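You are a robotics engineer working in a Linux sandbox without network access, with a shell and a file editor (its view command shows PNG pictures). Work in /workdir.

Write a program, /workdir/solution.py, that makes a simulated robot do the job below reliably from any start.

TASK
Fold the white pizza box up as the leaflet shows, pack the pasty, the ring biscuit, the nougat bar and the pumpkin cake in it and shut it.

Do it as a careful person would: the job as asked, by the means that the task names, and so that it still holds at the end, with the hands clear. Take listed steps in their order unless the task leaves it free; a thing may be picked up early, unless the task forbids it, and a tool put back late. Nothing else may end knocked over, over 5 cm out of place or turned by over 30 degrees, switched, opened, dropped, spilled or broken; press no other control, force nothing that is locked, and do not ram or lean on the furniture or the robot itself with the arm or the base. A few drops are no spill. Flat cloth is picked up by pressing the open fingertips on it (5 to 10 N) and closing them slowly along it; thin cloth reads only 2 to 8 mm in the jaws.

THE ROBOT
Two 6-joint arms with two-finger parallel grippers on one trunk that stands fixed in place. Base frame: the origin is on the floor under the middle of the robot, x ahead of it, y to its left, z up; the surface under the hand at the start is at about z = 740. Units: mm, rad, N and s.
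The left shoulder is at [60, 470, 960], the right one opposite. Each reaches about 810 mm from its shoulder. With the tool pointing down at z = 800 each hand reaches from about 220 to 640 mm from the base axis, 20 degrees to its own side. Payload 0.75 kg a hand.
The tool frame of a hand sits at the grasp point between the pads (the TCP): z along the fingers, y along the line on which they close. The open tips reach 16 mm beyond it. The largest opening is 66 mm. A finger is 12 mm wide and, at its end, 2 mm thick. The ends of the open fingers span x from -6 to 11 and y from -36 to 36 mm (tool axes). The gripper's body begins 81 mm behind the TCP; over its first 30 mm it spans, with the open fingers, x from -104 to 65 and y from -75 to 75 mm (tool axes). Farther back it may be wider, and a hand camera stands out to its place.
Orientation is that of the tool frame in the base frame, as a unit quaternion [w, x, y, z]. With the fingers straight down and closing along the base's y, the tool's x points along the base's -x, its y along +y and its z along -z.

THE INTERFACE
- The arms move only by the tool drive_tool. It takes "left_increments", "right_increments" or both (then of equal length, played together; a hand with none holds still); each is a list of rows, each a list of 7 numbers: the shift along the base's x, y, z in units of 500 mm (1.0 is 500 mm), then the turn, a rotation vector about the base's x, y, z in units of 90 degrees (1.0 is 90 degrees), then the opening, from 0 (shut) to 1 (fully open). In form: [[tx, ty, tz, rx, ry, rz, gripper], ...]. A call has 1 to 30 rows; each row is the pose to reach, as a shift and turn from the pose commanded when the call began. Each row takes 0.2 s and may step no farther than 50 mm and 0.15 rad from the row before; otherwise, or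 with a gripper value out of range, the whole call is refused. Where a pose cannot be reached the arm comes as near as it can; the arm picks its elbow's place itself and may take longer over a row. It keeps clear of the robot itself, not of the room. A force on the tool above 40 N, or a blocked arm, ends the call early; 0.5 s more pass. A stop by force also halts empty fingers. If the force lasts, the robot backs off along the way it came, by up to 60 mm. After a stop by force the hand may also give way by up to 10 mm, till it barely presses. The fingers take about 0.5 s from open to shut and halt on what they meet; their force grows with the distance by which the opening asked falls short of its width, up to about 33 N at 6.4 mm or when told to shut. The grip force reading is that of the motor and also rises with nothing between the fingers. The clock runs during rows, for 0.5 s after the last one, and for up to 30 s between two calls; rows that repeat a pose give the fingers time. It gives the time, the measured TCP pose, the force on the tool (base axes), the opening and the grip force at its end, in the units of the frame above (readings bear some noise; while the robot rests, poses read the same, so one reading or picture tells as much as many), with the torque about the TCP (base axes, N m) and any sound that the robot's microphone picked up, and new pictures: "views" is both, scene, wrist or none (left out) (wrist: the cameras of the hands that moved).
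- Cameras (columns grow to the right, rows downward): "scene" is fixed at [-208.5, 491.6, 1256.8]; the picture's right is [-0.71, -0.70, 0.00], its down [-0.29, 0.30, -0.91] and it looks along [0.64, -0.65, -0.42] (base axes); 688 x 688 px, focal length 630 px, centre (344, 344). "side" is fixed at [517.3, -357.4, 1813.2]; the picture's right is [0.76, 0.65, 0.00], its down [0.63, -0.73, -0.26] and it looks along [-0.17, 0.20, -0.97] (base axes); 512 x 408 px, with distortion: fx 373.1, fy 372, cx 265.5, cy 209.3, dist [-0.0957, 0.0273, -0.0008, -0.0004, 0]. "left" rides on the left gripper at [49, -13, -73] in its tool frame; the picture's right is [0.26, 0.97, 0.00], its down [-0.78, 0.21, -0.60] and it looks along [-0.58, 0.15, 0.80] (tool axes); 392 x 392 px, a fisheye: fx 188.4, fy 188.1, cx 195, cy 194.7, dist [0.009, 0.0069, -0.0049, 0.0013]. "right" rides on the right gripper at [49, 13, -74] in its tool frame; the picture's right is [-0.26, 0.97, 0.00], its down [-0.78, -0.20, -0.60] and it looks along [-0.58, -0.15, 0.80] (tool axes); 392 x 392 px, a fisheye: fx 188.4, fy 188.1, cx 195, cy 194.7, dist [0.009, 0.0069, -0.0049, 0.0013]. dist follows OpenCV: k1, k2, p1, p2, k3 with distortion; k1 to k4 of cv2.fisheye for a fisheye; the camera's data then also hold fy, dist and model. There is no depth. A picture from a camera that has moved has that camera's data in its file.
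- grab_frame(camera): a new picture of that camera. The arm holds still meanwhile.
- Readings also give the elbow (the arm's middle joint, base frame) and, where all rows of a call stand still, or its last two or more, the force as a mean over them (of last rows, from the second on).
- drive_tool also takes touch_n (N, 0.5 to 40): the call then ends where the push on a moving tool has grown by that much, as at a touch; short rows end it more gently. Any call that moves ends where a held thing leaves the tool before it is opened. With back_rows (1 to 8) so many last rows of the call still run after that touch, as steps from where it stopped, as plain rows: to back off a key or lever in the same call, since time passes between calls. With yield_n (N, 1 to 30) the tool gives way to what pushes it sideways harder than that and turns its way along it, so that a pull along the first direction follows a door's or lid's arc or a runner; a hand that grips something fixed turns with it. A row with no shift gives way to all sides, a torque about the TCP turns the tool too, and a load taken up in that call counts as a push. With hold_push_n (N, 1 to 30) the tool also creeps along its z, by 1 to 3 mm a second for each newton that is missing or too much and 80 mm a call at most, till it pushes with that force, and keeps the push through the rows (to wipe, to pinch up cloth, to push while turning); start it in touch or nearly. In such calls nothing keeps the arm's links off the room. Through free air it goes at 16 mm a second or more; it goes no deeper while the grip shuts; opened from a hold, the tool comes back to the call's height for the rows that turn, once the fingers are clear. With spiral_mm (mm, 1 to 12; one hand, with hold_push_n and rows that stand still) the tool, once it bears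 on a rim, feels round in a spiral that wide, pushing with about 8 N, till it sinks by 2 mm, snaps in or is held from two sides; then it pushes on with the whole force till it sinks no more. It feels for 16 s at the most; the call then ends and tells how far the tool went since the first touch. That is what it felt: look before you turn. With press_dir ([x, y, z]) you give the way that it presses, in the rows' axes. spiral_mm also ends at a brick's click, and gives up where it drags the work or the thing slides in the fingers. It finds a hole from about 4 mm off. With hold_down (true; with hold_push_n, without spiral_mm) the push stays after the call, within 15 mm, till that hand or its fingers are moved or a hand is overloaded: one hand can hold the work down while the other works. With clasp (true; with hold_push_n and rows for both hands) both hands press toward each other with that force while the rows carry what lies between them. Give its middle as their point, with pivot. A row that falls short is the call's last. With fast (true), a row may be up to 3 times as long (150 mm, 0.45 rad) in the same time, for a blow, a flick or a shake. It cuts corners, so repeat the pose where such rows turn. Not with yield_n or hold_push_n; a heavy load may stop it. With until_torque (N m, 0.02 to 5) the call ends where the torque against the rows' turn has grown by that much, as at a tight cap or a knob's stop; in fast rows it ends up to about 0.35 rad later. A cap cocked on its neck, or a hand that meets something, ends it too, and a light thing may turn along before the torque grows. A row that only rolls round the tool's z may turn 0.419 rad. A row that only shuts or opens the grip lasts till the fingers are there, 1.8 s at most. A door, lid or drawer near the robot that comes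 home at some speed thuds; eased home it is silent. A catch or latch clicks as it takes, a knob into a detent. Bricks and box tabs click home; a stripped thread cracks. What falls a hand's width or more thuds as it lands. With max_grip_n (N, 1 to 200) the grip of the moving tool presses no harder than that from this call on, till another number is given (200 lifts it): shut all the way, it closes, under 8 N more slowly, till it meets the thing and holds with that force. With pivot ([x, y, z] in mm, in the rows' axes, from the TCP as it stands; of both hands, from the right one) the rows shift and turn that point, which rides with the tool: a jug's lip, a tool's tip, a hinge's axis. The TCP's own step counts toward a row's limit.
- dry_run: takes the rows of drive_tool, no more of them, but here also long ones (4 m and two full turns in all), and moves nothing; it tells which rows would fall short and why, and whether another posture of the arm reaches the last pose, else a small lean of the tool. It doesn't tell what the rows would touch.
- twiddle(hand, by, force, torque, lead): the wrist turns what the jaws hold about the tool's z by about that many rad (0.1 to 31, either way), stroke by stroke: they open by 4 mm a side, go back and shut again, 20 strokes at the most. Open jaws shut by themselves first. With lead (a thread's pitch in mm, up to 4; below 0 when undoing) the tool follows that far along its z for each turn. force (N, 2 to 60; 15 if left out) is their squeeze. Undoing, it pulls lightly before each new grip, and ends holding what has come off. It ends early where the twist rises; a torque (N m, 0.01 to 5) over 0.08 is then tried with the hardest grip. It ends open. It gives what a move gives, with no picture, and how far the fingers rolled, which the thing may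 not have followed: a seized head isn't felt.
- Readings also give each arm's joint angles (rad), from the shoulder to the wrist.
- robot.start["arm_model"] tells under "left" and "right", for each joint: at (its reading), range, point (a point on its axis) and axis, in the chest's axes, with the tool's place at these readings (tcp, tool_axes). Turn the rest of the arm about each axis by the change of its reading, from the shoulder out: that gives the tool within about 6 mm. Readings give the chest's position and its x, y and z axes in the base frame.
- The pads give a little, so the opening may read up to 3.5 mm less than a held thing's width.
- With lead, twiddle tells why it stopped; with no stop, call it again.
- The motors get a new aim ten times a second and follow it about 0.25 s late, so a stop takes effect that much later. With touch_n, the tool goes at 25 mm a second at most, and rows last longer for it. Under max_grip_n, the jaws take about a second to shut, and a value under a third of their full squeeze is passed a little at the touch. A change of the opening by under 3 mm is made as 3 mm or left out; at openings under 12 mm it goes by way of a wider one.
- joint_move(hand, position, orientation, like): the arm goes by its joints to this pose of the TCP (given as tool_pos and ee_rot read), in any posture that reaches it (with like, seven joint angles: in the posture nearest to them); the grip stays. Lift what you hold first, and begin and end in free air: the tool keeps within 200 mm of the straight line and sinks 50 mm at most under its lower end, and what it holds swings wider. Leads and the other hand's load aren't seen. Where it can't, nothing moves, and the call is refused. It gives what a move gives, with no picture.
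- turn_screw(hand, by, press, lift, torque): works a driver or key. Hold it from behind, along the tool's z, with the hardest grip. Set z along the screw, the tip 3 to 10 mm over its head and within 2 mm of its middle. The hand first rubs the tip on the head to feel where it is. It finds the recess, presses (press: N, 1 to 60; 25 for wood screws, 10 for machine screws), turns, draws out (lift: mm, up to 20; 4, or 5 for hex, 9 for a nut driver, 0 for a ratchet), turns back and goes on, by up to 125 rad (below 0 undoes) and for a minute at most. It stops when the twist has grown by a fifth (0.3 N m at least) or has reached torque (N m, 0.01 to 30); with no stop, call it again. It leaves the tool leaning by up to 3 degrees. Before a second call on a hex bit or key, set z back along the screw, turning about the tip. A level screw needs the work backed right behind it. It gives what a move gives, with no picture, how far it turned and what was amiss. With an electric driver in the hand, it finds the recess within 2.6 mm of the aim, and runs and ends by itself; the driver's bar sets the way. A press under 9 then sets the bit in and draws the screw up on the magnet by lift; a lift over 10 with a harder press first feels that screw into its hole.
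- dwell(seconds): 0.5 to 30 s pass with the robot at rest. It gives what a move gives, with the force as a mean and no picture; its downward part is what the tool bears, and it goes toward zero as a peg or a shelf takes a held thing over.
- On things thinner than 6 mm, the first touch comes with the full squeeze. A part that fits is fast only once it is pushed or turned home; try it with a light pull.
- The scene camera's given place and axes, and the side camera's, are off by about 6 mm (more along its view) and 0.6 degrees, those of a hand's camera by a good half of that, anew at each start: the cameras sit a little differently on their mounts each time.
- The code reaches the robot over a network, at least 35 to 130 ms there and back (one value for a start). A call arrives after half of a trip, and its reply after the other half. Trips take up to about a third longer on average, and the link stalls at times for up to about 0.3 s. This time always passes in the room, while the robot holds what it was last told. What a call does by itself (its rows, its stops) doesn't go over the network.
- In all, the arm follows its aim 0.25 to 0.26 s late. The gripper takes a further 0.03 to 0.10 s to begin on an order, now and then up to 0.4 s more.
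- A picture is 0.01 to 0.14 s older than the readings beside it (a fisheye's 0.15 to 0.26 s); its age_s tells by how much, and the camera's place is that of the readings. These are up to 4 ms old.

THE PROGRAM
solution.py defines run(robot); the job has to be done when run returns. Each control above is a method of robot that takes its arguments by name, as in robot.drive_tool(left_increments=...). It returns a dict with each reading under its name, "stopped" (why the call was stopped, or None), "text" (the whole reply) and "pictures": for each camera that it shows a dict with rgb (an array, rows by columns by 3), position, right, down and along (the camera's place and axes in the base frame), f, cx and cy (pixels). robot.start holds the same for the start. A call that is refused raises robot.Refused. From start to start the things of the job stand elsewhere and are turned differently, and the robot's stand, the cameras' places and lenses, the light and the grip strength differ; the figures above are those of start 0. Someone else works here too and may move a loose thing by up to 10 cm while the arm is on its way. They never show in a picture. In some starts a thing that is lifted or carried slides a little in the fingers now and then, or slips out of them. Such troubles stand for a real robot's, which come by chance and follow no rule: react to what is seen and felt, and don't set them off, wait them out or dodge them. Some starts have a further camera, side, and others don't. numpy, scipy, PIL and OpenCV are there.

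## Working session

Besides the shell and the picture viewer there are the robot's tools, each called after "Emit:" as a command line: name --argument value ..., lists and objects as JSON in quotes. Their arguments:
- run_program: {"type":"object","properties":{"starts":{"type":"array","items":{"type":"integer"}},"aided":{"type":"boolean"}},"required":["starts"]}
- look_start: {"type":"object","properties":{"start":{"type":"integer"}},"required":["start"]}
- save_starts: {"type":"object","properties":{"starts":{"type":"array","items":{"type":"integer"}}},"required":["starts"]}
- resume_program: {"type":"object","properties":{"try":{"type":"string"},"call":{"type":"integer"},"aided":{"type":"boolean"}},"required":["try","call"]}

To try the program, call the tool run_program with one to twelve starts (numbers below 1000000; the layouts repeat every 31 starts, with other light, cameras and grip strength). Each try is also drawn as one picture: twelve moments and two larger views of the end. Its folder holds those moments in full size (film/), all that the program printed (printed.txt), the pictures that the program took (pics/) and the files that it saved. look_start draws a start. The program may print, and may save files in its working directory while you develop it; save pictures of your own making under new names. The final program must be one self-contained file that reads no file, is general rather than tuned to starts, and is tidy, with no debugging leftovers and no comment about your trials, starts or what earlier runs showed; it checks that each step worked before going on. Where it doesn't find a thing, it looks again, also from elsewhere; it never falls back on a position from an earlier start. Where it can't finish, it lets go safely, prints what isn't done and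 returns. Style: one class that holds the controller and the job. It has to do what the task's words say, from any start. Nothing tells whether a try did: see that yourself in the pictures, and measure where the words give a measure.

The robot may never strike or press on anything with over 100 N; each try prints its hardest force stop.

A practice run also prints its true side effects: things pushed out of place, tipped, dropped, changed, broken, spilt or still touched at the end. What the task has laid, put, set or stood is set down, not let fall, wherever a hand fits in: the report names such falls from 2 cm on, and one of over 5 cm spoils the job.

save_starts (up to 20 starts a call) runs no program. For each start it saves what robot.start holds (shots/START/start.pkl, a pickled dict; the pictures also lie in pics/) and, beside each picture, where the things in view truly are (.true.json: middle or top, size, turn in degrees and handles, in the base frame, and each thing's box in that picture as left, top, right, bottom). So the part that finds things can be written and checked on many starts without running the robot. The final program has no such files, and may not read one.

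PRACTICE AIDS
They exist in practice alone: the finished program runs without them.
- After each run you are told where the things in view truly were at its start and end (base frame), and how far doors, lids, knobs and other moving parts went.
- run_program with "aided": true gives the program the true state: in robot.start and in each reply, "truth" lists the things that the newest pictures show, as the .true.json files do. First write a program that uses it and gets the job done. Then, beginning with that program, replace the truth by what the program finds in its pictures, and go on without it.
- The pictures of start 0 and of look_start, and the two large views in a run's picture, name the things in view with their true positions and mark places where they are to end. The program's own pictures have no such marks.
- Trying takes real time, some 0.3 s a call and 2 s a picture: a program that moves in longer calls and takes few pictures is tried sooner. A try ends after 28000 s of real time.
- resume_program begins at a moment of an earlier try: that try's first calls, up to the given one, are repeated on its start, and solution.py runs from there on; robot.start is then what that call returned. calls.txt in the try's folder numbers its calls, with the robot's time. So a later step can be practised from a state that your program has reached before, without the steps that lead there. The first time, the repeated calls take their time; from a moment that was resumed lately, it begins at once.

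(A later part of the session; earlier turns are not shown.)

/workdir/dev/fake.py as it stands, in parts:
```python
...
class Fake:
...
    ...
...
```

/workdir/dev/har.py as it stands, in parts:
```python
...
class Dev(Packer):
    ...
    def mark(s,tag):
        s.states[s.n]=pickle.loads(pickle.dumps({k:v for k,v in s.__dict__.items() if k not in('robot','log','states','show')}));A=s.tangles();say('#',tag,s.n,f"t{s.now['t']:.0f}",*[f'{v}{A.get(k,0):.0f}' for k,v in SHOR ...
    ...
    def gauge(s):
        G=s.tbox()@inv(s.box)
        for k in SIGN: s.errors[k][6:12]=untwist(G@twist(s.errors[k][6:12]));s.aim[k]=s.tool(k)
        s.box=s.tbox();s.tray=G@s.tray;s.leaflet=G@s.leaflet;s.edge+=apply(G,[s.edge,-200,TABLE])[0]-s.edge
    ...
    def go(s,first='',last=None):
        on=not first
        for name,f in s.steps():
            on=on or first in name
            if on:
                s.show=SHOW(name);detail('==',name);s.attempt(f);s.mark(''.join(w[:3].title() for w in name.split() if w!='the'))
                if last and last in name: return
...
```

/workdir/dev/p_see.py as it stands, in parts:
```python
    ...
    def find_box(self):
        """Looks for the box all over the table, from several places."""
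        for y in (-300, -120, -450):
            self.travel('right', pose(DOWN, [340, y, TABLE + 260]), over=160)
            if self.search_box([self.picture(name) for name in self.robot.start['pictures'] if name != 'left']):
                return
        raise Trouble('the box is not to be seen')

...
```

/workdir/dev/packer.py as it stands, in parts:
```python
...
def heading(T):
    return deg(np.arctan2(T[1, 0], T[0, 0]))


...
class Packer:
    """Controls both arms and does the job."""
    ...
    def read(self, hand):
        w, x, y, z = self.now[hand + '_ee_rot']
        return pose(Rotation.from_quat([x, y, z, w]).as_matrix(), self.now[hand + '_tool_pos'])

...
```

```bash
cd /workdir/dev; sed -n 280,540p p_job.py; cat ../solution.py; cat fake.py | head -80
```

```text
                     for angle in range(0, 360, 180 if length > width else 20) if lays]
            pairs = list(product(filter(self.within_reach, takes), lays))
            if pairs:
                return place, *min(pairs, key=partial(self.strain, 'left'))
        return None

    def within_reach(self, T):
        return self.handy('left', [T, raised(T, 72)])

    def slide_tray(self, target):
        """Slides the tray toward a target, the left fingertips pressed on a free spot that makes it turn as it should."""
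        self.park('right')
        move = target @ inv(self.tray)

        def wrong_turn(spot):
            arm = spot - self.tray[:3, 3]
            turn = np.cross(arm, apply(move, spot) - spot)[2] / (arm @ arm + 110**2)
            return abs(turn - rad(heading(move))) + norm(arm) / 3000

        spots = apply(self.tray, lifted(list(product(range(-120, 121, 10), range(-60, 61, 10))), 0))
        for spot, lean, turn in product(sorted(spots, key=wrong_turn), (25, 3), (1, -1)):
            T = planar(*spot[:2], deg(np.arctan2(*(SHOULDER['left'] - spot)[1::-1])), TABLE) @ abreast(
                0, 0, TRAY_FLOOR, lean, turn)
            end = pose(p=apply(move, spot) - spot) @ T
            if clear_of(self.foods, spot, 24) and self.handy('left', [raised(T, 60), T, end]):
                self.land('left', partial(raised, T), 12, 10, 60)
                self.follow('left', between(T, end, 8, 1) + [end], press=10)
                self.leave('left', partial(raised, end), 60)
                self.tray = target
                self.say('tray', apply(inv(target) @ move, spot)[:2], target[:2, 3], round(heading(target)), self.truth['baking sheet']['centre'][:2], self.truth['baking sheet']['yaw'])
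                return
        raise Trouble('the tray is out of reach')

    def draw_tray(self, angles=(0, 15, 30, 45, 60), least=30):
        """Draws the tray toward the left arm, turning off by the first of these angles that keeps it in the clear."""
        way = max(((SHOULDER['left'] - food[:3, 3])[:2] for food in self.foods.values()), key=norm)
        rim = dense(apply(self.box, rectangle(2 * HALF_WIDTH, 2 * HALF_LENGTH)))
        for angle in angles:
            shift = rz(-rad(angle))[:2, :2] @ unit(way) * np.clip(norm(way) - 590, least, 130)
            if self.off_tray(rim - [*shift, 0]) > 8 and self.tray[0, 3] + shift[0] > self.edge + 90:
                break
        self.slide_tray(planar(*shift, 0) @ self.tray)
        self.find_foods(list(self.foods))

    def approach(self, name):
        """Brings the open left hand over a food and makes sure of it by a close look. Returns the plan for it."""
        for _ in range(8):
            if name not in self.foods and self.find_foods([name]) and name in self.find_foods(FOODS.keys() - self.packed):
                raise Trouble(f'the {name} is not to be seen')
            plan, before = self.plan_grasp(name), self.foods[name]
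            if plan is None:
                self.draw_tray()
                continue
            place, take, lay = plan
            self.travel('left', raised(take, 50), OPEN)
            if not self.spot(name, [self.picture('left')], before, 28):
                del self.foods[name]
                continue
            food = self.foods[name]
            turn = (heading(food) - heading(before) + 90) % 180 - 90
            if apart(food, before)[0] < 8 and abs(turn) < 12:
                return place, pose(rz(rad(turn)), food[:3, 3]) @ pose(p=-before[:3, 3]) @ take, lay
        raise Trouble(f'the {name} can not be reached')

    def pick_up(self, name):
        hand = 'left'
        place, take, lay = self.approach(name)
        del self.foods[name]
        self.line(hand, raised(take, 22), min(FOODS[name][1] + 20, OPEN), learn=True)
        self.settle(hand, raised(take, 20))
        self.line(hand, take, step=8, learn=True)
        self.line(hand, take, 0, hold=6, onward=True, max_grip_n=SOFT_GRIP)
        self.food(f'{name} gripped', name)
        self.held = place, take, raised(lay, (self.tool(hand) - take)[2, 3])

    def set_down(self, T):
        """Sets the held food down with the tool at T. Says whether it stayed in the fingers till then."""
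        hand = 'left'
        self.travel(hand, raised(T, 70), over=92)
        if self.gap(hand) > 10:
            self.line(hand, raised(T, 8), step=12, learn=True)
            self.line(hand, raised(T, -1), step=3, onward=True)
        kept, self.held = self.gap(hand) > 10, None
        if kept:
            self.line(hand, raised(T, -1), self.gap(hand) + 8, hold=2, onward=True)
            self.follow(hand, [raised(T, z) for z in (3, 10, 25, 45)], onward=True)
        self.line(hand, raised(T, 72), OPEN, hold=1, onward=True)
        return kept

    def pack(self, name):
        """Moves a food into the box; if it slips out on the way, finds it and takes it again."""
        for _ in range(4):
            self.park('right')
            if not self.held:
                self.pick_up(name)
            place, _, lay = self.held
            kept = self.set_down(lay)
            self.food(f'kept {kept}', name)
            if self.find_packed(name, [self.picture('left')]) or self.find_packed(name, self.locate((0, 0))):
                return
            if self.find_foods([name]) and kept:
                self.packed[name] = planar(*place, 90)
                return
        raise Trouble(f'the {name} keeps slipping out of the fingers')

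    def bring_near(self):
        """Finds the food and brings the box within the left hand's reach; the tray may have to give way."""
        ways = {sign: [T for name, (*_, place) in FOODS.items() for T in laying(name, sign * (30 if place[1] < 0 else 21), place)
                       if T[1, 2] < 0] for sign in (1, -1)}
        if self.find_foods(FOODS):
            raise Trouble('some of the food is not to be seen')
        if self.tray_home is None:
            self.tray_home = self.tray
        if self.prospect({'left': ways}, 45) < 3:
            self.draw_tray((35, 50), 130)
        self.make_room((0, 0), overhang=45, left=ways)

    def put_tray_back(self):
        """Takes the box out of the way and slides the tray to where it was."""
        for count in range(6):
            shift, turn = apart(self.tray, self.tray_home)
            if shift < 12 + 4 * count and turn < 0.1 + 0.04 * count:
                return
            if count == 0:
                present, self.tray = self.tray, self.tray_home
                try:
                    self.make_room((0, 0), right={0: [pose(DOWN, [0, 0, 100])]})
                finally:
                    self.tray = present
            self.slide_tray(blend(self.tray, self.tray_home, min(135 / (shift + 1), 1)))
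            self.look_at_tray()
        raise Trouble('the tray does not go back to its place')

    # ------------------------------------------------------------ shutting

    def gape(self):
        """By how many degrees the lid is open, going by the right fingertip that lies on it."""
        tips = [TIP + [0, side * OPEN / 2, 0] for side in (1, -1)]
        _, y, z = max(apply(inv(self.box) @ self.tool('right'), tips), key=lambda tip: tip[2])
        return 1.07 * deg(np.arctan2(z - 54.2, y + HALF_LENGTH))

    def tuck_flap(self, behind):
        """The left hand bends the flap in and keeps it so, while the right one lowers the lid till the flap is inside."""
        before, flap = self.on_box(before_wall), self.on_box(on_flap)
        heights = iter(np.arange(71.5, 45, -1.5))

        def lower(gape):
            while self.gape() > gape:
                z = next(heights, None)
                if z is None:
                    raise Trouble('the lid does not go down')
                self.line('right', behind(-45, z), step=1, onward=True, hold=1, press=0)
            return self.gape()

        gape = lower(26)
        self.follow('left', [before(*step) for step in ((15, 45), (30, 65), (36, 92), (30, 15 + 4.2 * gape))]
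                    + [flap(gape, 52, 10)], [40] * 5, onward=True)
        self.settle('left', flap(gape, 52, 10))
        self.follow('left', [flap(gape, bend) for bend in (*range(56, 105, 6), 106, 106)], onward=True, press=0)
        self.tell(f'bent {gape:.0f}', 'left', 'front wall')
        while gape > 11.5:
            self.line('left', flap(gape, 106, 3, 27), step=3, onward=True, hold=1, press=0)
            gape = lower(gape - 1.5)
            self.tell(f'{gape:.0f}', 'left', 'front wall')
        self.follow('left', [before(*step) for step in ((-7, 64), (0, 66), (10, 72), (25, 85))], onward=True)
        self.tell('left away', 'left', 'front wall')

    def shut(self):
        """The right hand swings the lid over; the left one stops the box from sliding, then guides the flap in."""
        way = [(250, 85, -45), (225, 90, -45), (205, 100, -45), (185, 112, -45), (165, 125, -47), (140, 140, -50),
               (115, 152, -54), (95, 160, -58), (75, 166, -60), (62, 135, -60), (48, 100, -60), (34, 72, -58),
               (24, 72, -54), (14, 72, -50), (6, 72, -47), (0, 72, -45)]
        ways = {turn: [behind_lid(turn, *step) for step in ((265, 170), *way[::4], way[10], (-43, 72))] for turn in (1, -1)}
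        turn = self.make_room((0, 0), right=ways, left={0: [before_wall(4, 36, 40), on_flap(28, 55), on_flap(12, 104)]})
        behind, before = self.on_box(behind_lid, turn), self.on_box(before_wall)
        self.travel('right', behind(265, 170), OPEN, over=250)
        self.travel('left', before(16, 70, 40), 60)
        self.line('left', before(14, 40, 40))
        self.line('left', before(4, 36, 40), learn=True)
        self.line('right', behind(*way[0]))
        self.expect('back wall', 60, 30)
        self.expect('lid', 40, 30)
        self.follow('right', [behind(*step) for step in way[1:]], onward=True)
        self.line('right', behind(-43, 73), step=3, onward=True, hold=1)
        self.tell('swung', 'right', 'back wall')
        self.tuck_flap(behind)
        for lean, z, force in ((-38, 57, 2), (-30, 53, 5), (-30, 52, 10)):
            self.line('right', behind(2 - OPEN * np.cos(rad(lean)), z, lean), step=3, onward=True, hold=2, press=force)
        self.call('dwell', seconds=6)
        self.tell('pressed', 'right', 'back wall')
        self.follow('right', [behind(-55 + 0.5 * z, 53 + z, -30) for z in (0, 2, 4, 7, 10, 20, 40, 60, 90, 120)], onward=True)
        for expectation in (('back wall', 89, 5), ('lid', 90, 24), ('lid flap', 85, 8)):
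            self.expect(*expectation)
        self.locate((0, 0), (0, -140))
        if self.angles['back wall'] + self.angles['lid'] < 168:
            raise Trouble('the lid sprang open')

    # ------------------------------------------------------------ the job

    def steps(self):
        """The steps of the job in their order, each with its name."""
        sides = sorted(('left side', 'right side'), key=lambda side: -self.prospect({'right': folding(side, WALL)}))
        for side in sides:
            yield f'folding the {side} up', partial(self.fold, side, WALL, 143, 78.5, 10)
        for ear in ('left front ear', 'left back ear', 'right front ear', 'right back ear'):
            yield f'folding the {ear} in', partial(self.swing_ear, ear, EAR_SWING)
        yield 'prying the top of the front wall up', self.pry
        yield 'creasing the top of the front wall', partial(self.fold, 'wall top', 55.1, 155, 79, 5, 4)
        for side in sides:
            yield f'standing the {side} upright', partial(self.nudge, side)
        yield 'folding the front wall up', partial(self.fold, 'front wall', 51.7, 81, 36, 3, 4)
        yield 'rolling the inner wall over', self.lock_front
        for ear in ('left back ear', 'right back ear'):
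            yield f'pressing the {ear} in', partial(self.swing_ear, ear, EAR_PRESS)
        for wing in ('left lid wing', 'right lid wing'):
            yield f'folding the {wing} in', partial(self.fold, wing, 43.9, 168, 89, 4)
        yield 'folding the lid flap in', partial(self.fold, 'lid flap', 42, 118, 51)
        yield 'raising the back wall', self.raise_back
        yield 'bringing the box within reach', self.bring_near
        for name in sorted(FOODS, key=lambda name: norm(self.foods.get(name, self.box)[:3, 3] - SHOULDER['left'])):
            yield f'packing the {name}', partial(self.pack, name)
        yield 'putting the tray back', self.put_tray_back
        yield 'shutting the lid', self.shut

    def attempt(self, step):
        """Does a step, beginning it again where it goes wrong."""
        for left in (2, 1, 0):
            self.wary = 10 - 5 * left
            try:
                return step()
            except Trouble as trouble:
                self.say('again', self.n, trouble)
                for hand in SIGN:
                    self.escape(hand)
                self.distrust()
                if not left:
                    raise

    def run(self):
        """Does the job; where it can't, sets down what it holds and tells what isn't done."""
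        name = 'finding the blank'
        try:
            self.attempt(lambda: self.look_round(self.calibrate()))
            for name, step in self.steps():
                self.attempt(step)
        except Trouble as trouble:
            undone = ['folding the box'] * (self.tray_home is None) + [f'packing the {food}' for food in FOODS
                                                                       if food not in self.packed]
            print(f'Stopped while {name}: {trouble}. Not done: {", ".join(undone + ["shutting the box"])}.')
            with suppress(Trouble):
                if self.held:
                    self.set_down(self.held[1])
        else:
            print('The box is folded, packed and shut.')
        for hand in SIGN:
            with suppress(Trouble):
                self.park(hand)
import sys; sys.path.insert(0,'/workdir/dev')
from har import *
@main
def run(robot):
    c=Dev(robot); c.look_round(c.calibrate()); c.gauge(); c.mark('cal'); c.go()
"""crude stand-in for the robot: exact kinematics, painted pictures"""
import os,sys,pickle,time,traceback
os.environ['OMP_NUM_THREADS']=os.environ['OPENBLAS_NUM_THREADS']='1'
from packer import *
cv2.setNumThreads(1);np.set_printoptions(precision=1,suppress=True,linewidth=200)
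M=pickle.load(open('/workdir/dev/maps.pkl','rb'));S0=pickle.load(open('/workdir/shots/0/start.pkl','rb'))
COL={'pasty':(240,150,70),'nougat bar':(240,205,165),'pumpkin cake':(230,110,50),'ring biscuit':(245,230,205)}
class Fake:
    class Refused(Exception): pass
    def __init__(s,k,slip):
        s.start=S0;s.box,s.edge,s.leaflet,s.tray=M[k];s.A={};s.slip=slip;s.held=None;s.rng=np.random.default_rng(k)
        tr=pickle.load(open('/workdir/dev/foods.pkl','rb'))[k];s.foods={n:planar(*tr[n]['centre'][:2],tr[n]['yaw'],744) for n in FOODS}
        t=tr['baking sheet'];s.tray=planar(*t['centre'][:2],t['yaw']+90,TABLE);s.tray0=s.tray
        p=Packer(s);s.mount=p.mount;s.cmd=dict(p.command);s.q={h:p.joints(h) for h in SIGN};s.g={h:66. for h in SIGN};s.calls=0
    def reply(s):
        r={'stopped':None,'text':'','t':0};s.calls+=1
        for h in SIGN:
            T=forward(h,s.q[h]);x,y,z,w=Rotation.from_matrix(T[:3,:3]).as_quat()
            r.update({h+'_tool_pos':T[:3,3],h+'_ee_rot':[w,x,y,z],h+'_finger_gap':s.g[h],h+'_joint angles':np.insert(s.q[h],2,0)})
        return r
    def put(s,h,T):
        s.cmd[h]=T;q=inverse(h,T)
        if q is not None: s.q[h]=q+SAG*levers(h,q)
    def joint_move(s,hand,position,orientation,like):
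        w,x,y,z=orientation;s.put(hand,pose(Rotation.from_quat([x,y,z,w]).as_matrix(),position));return s.reply()
    def dwell(s,seconds): return s.reply()
    def drive_tool(s,**k):
        for h in SIGN:
            T0=s.cmd[h]
            for r in k.get(h+'_increments',[]):
                r=np.array(r);s.put(h,pose(rexp(r[3:6]*np.pi/2)@T0[:3,:3],T0[:3,3]+r[:3]*500));g=r[6]*66;T=forward(h,s.q[h])
                if h=='left':
                    if not s.held and g==0 and s.g[h]>25:
                        for n,F in s.foods.items():
                            if norm(F[:3,3]-T[:3,3])<24: s.held=n,inv(T)@F
                    if s.held:
                        n=s.held[0];F=s.foods[n]=T@s.held[1]
                        free=np.abs(np.abs(apply(inv(s.box),F[:3,3])[:2]).max()-92)>42 and all(norm(F[:2,3]-G[:2,3])>65 for m,G in s.foods.items() if m!=n)
                        if g>FOODS[n][1] or (T[2,3]>800 and free and s.rng.random()<s.slip):
                            if g==0: s.out.append('SLIP')
                            s.foods[n]=planar(*F[:2,3],heading(F)+(g==0)*s.rng.normal(0,20),743);s.held=None
                        else: g=FOODS[n][1]
                s.g[h]=g
        return s.reply()
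    def grab_frame(s,camera):
        p=dict(S0['pictures'][camera]);C=inv(forward(camera,s.q[camera])@s.mount[camera]) if camera in SIGN else inv(camera_pose(p))
        im=np.zeros(p['rgb'].shape,np.uint8)+np.uint8([205,150,85])
        def poly(P,c):
            X=apply(C,P)
            if (X[:,2]>0).all(): cv2.fillPoly(im,[np.int32(project(p,X)*8)],c,cv2.LINE_AA,3)
        poly(apply(s.tray,dense(rectangle(*TRAY)+[0,0,7])),(130,110,65))
        for n,P in panel_poses(s.A).items(): poly(apply(s.box@P,FACES[n]),(250,250,240))
        for n,F in s.foods.items():
            g=np.array(list(product(range(-40,41),repeat=2)));g=g[food_shape(n,*g.T)]
            poly(apply(F,lifted(cv2.convexHull(np.int32(g))[:,0],11)),COL[n])
            if n[0]=='r': poly(apply(F,lifted(9*np.c_[np.cos(np.arange(7)),np.sin(np.arange(7))],11)),(110,95,60))
        p['rgb']=im;return dict(s.reply(),pictures={camera:p})
class P(Packer):
    truth={'baking sheet':{'centre':[0,0],'yaw':0}};n=0
    def say(s,*a):
        if a[0]=='again': s.robot.out.append(f'[{a[2]}]')
        elif a[0].startswith('poor'): s.robot.out.append(a[0])
    def tell(s,*a): pass
    food=located=tell
    def spotted(s,n,sc,F,reach):
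        if sc>CLEARLY and norm((F-s.robot.foods[n])[:2,3])>10: s.robot.out.append(f'FALSE:{n[:4]},{reach},{sc:.1f},{apply(inv(s.box),F[:3,3])[:2]},{apply(inv(s.box),s.robot.foods[n][:3,3])[:2]}')
    def expect(s,n,a,d):
        super().expect(n,a,d);A=s.robot.A;w=sys._getframe(1).f_code.co_name
        if w=='stroke': A[n]=A.get(n,0)+20
        elif w=='sweep': A[n]=a+(6 if a>60 else 0)*(a<78 or a>88)
        elif w in('lock_front','raise_back','shut') or a in(87,38): A[n]=a
    def calibrate(s):
        for h in SIGN: s.synchronise(h)
        s.box=s.robot.box;s.park('left');return []
    def look_round(s,v):
        r=s.robot;s.edge=r.edge;s.leaflet=planar(999,0,0,TABLE) if r.leaflet is None else r.leaflet;s.seek_tray([]);s.park('left')
    def click(s,c): s.heard='click';super().click(c)
    def gape(s): return super().gape()-12
    def slide(s,way,wall,turn):
        b=s.box;super().slide(way,wall,turn);r=s.robot;G=s.box@inv(b);r.box=G@r.box;r.out.append(f'>{s.box[0,3]:.0f},{s.box[1,3]:.0f},{heading(s.box):.0f}')
```

```bash
cd /workdir/dev; sed -n 80,110p fake.py; cat > t30.py <<'E'
import sys
sys.argv=['x','0']
src=open('/workdir/dev/fake.py').read().split("class P(Packer)")[0]
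exec(src)
r=Fake(0,0);r.out=[]
p=Packer(r);t=time.time()
v=p.calibrate();print(time.time()-t,p.box[:2,3],heading(p.box),r.box[:2,3],heading(r.box),len(v))
p.look_round(v);print(p.edge,p.leaflet[:2,3],p.tray[:2,3],r.tray[:2,3],time.time()-t)
p.find_box();print(p.box[:2,3])
E
timeout 500 python t30.py
```

```text
        b=s.box;super().slide(way,wall,turn);r=s.robot;G=s.box@inv(b);r.box=G@r.box;r.out.append(f'>{s.box[0,3]:.0f},{s.box[1,3]:.0f},{heading(s.box):.0f}')
        r.foods={n:(G@F if n in s.packed else F) for n,F in r.foods.items()}
    def slide_tray(s,t):
        b=s.tray;super().slide_tray(t);r=s.robot;G=t@inv(b)@b@planar(0,0,8)@inv(b);r.out.append(f'T{apart(t,b)[0]:.0f}')
        r.foods={n:(G@F if np.abs(apply(inv(r.tray),F[:3,3])[:2]/[145,85]).max()<1 and n not in s.packed else F) for n,F in r.foods.items()};r.tray=G@r.tray
    def attempt(s,f):
        s.robot.out.append(getattr(getattr(f,'func',f),'__name__')[:2]);super().attempt(f)
def one(a):
    k,slip=a;r=Fake(k,slip);r.out=[];p=P(r);t=time.time()
    import io,contextlib;b=io.StringIO()
    try:
        with contextlib.redirect_stdout(b): p.run()
    except Exception: b.write(traceback.format_exc()[-700:])
    ins=sum(np.abs(apply(inv(r.box),F[:3,3])[:2]).max()<75 for F in r.foods.values())
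    o=r.out;o=[x for i,x in enumerate(o) if len(x)>2 or (i+1<len(o) and len(o[i+1])>2)]
    return f"{k} in{ins} tray{apart(r.tray,r.tray0)[0]:.0f} {' '.join(o)} {b.getvalue().strip().replace('The box is folded, packed and shut.','OK')} {time.time()-t:.0f}s"
if __name__=='__main__':
    from multiprocessing import Pool
    for s in Pool(2).imap(one,[(int(k),float(sys.argv[1])) for k in sys.argv[2:]]): print(s,flush=True)
6.416531085968018 [ 337.2 -262.6] -4.371087852910072 [ 336.8 -264.2] -4.545470465929068 20
192.0 [996.   0.] [436. 134.] [436.8 132.5] 8.587253093719482
[ 335.  -261.5]
```

```bash
cd /workdir; cat > solution.py <<'E'
import sys; sys.path.insert(0,'/workdir/dev')
from har import *
@main
def run(robot):
    c=Dev(robot); c.look_round(c.calibrate()); c.gauge(); c.mark('cal'); c.go('','side')
E
```

```text
(no output)
```

Emit:
run_program --starts '[310]' --aided true

```text
start 310: the program ran to its end; ended at 269 s after 116 calls; force stops 1, the hardest at 40 N; side effects: none; picture: runs/096_start310/film.png
truly, at the start (base frame, mm): white pizza box middle [334.0, -266.0, 741.0], turned 175.0 degrees; pasty middle [455.0, 237.0, 754.0], turned -5.0 degrees; white pizza box inside top [334.0, -267.0, 742.0], turned 175.0 degrees; ring biscuit middle [432.0, 163.0, 753.0], turned -9.0 degrees; nougat bar middle [439.0, 93.0, 753.0], turned -12.0 degrees; pumpkin cake middle [421.0, 37.0, 754.0], turned -7.0 degrees; white pizza box front wall middle [344.0, -145.0, 741.0], turned to -0.0 degrees (shut 90.0, open 0.0); baking sheet middle [440.0, 139.0, 744.0], turned -9.0 degrees; white pizza box wall top middle [346.0, -117.0, 741.0], turned to -0.0 degrees (shut 90.0, open 0.0); white pizza box left front ear middle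 [460.0, -154.0, 741.0], turned to -0.0 degrees (shut 90.0, open 0.0); white pizza box inner wall middle [349.0, -90.0, 741.0], turned to 0.0 degrees (shut 90.0, open 0.0); white pizza box left side middle [450.0, -276.0, 741.0], turned to 0.0 degrees (shut 90.0, open 0.0); white pizza box right front ear middle [228.0, -135.0, 741.0], turned to -0.0 degrees (shut 90.0, open 0.0); white pizza box right side middle [218.0, -256.0, 741.0], turned to 0.0 degrees (shut 90.0, open 0.0); white pizza box back wall middle [324.0, -386.0, 741.0], turned to -0.0 degrees (shut 90.0, open 0.0); box leaflet middle [637.0, -279.0, 873.0], turned -80.0 degrees
truly, at the end (base frame, mm): white pizza box middle [328.0, -270.0, 741.0], turned 175.0 degrees; pasty middle [455.0, 237.0, 754.0], turned -5.0 degrees; white pizza box inside top [328.0, -271.0, 742.0], turned 175.0 degrees; ring biscuit middle [432.0, 163.0, 753.0], turned -9.0 degrees; nougat bar middle [439.0, 93.0, 753.0], turned -12.0 degrees; pumpkin cake middle [421.0, 37.0, 754.0], turned -7.0 degrees; white pizza box left side middle [422.0, -278.0, 766.0], turned to 81.7 degrees (shut 90.0, open 0.0); white pizza box left front ear middle [434.0, -157.0, 766.0], turned to -0.8 degrees (shut 90.0, open 0.0); white pizza box left back ear middle [412.0, -398.0, 766.0], turned to -0.8 degrees (shut 90.0, open 0.0); box leaflet middle [637.0, -279.0, 873.0], turned -80.0 degrees; white pizza box front wall middle [339.0, -149.0, 741.0], turned to 0.0 degrees (shut 90.0, open 0.0); white pizza box back wall middle [317.0, -390.0, 741.0], turned to 0.0 degrees (shut 90.0, open 0.0); white pizza box wall top middle [341.0, -121.0, 741.0], turned to 0.0 degrees (shut 90.0, open 0.0); white pizza box inner wall middle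 [344.0, -93.0, 741.0], turned to 0.0 degrees (shut 90.0, open 0.0); white pizza box right side middle [212.0, -259.0, 741.0], turned to 0.0 degrees (shut 90.0, open 0.0); white pizza box left lid wing middle [413.0, -519.0, 741.0], turned to 0.0 degrees (shut 90.0, open 0.0)
truly, parts that move: white pizza box front wall turns from 90 (shut) to 0 (open) degrees: -0 at the start, -0 to -0 on the way, 0 at the end; white pizza box wall top turns from 90 (shut) to 0 (open) degrees: -0 at the start, -0 to -0 on the way, 0 at the end; white pizza box left front ear turns from 90 (shut) to 0 (open) degrees: -0 at the start, -4.4 to -0 on the way, -0.8 at the end; white pizza box inner wall turns from 90 (shut) to 0 (open) degrees: 0 at the start, 0 to 0 on the way, 0 at the end; white pizza box left side turns from 90 (shut) to 0 (open) degrees: 0 at the start, 0 to 137.9 on the way, 81.7 at the end; white pizza box right front ear turns from 90 (shut) to 0 (open) degrees: -0 at the start, -0 to -0 on the way, 0 at the end; white pizza box right side turns from 90 (shut) to 0 (open) degrees: 0 at the start, 0 to 0 on the way, 0 at the end; white pizza box back wall turns from 90 (shut) to 0 (open) degrees: -0 at the start, -0.5 to -0 on the way, 0 at the end
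```

```bash
cd /workdir; cat runs/096_start310/out.txt; grep -E "loc|landview" runs/096_start310/full.txt; cat > solution.py <<'E'
import sys; sys.path.insert(0,'/workdir/dev')
from har import *
@main
def run(robot):
    c=Dev(robot); c.look_round(c.calibrate()); c.gauge(); c.mark('cal'); c.go()
E
```

```text
# cal 55 t129
STOP 82 row 2 (right hand): F at 40 N 
again 82 the right hand was held up
# FolLefSidUp 116 t269 Ls82 Rs0 Lf-1 Rf0 Lb-1 Rb0
loc 59 [-0.6  0.5  0. ] 0.99
landview 85 1.00
loc 74 [-0.4  0.6  0.1] 1.00 Ls8>9
landview 82 1.00
loc 90 [-0.4  0.8 -0. ] 1.00 Ls31>32
landview 85 1.00
loc 103 [-0.4  1.1 -0.1] 0.99 Ls52>52
landview 86 1.00
loc 116 [-0.2  0.6  0.1] 0.95 Ls82>81
```

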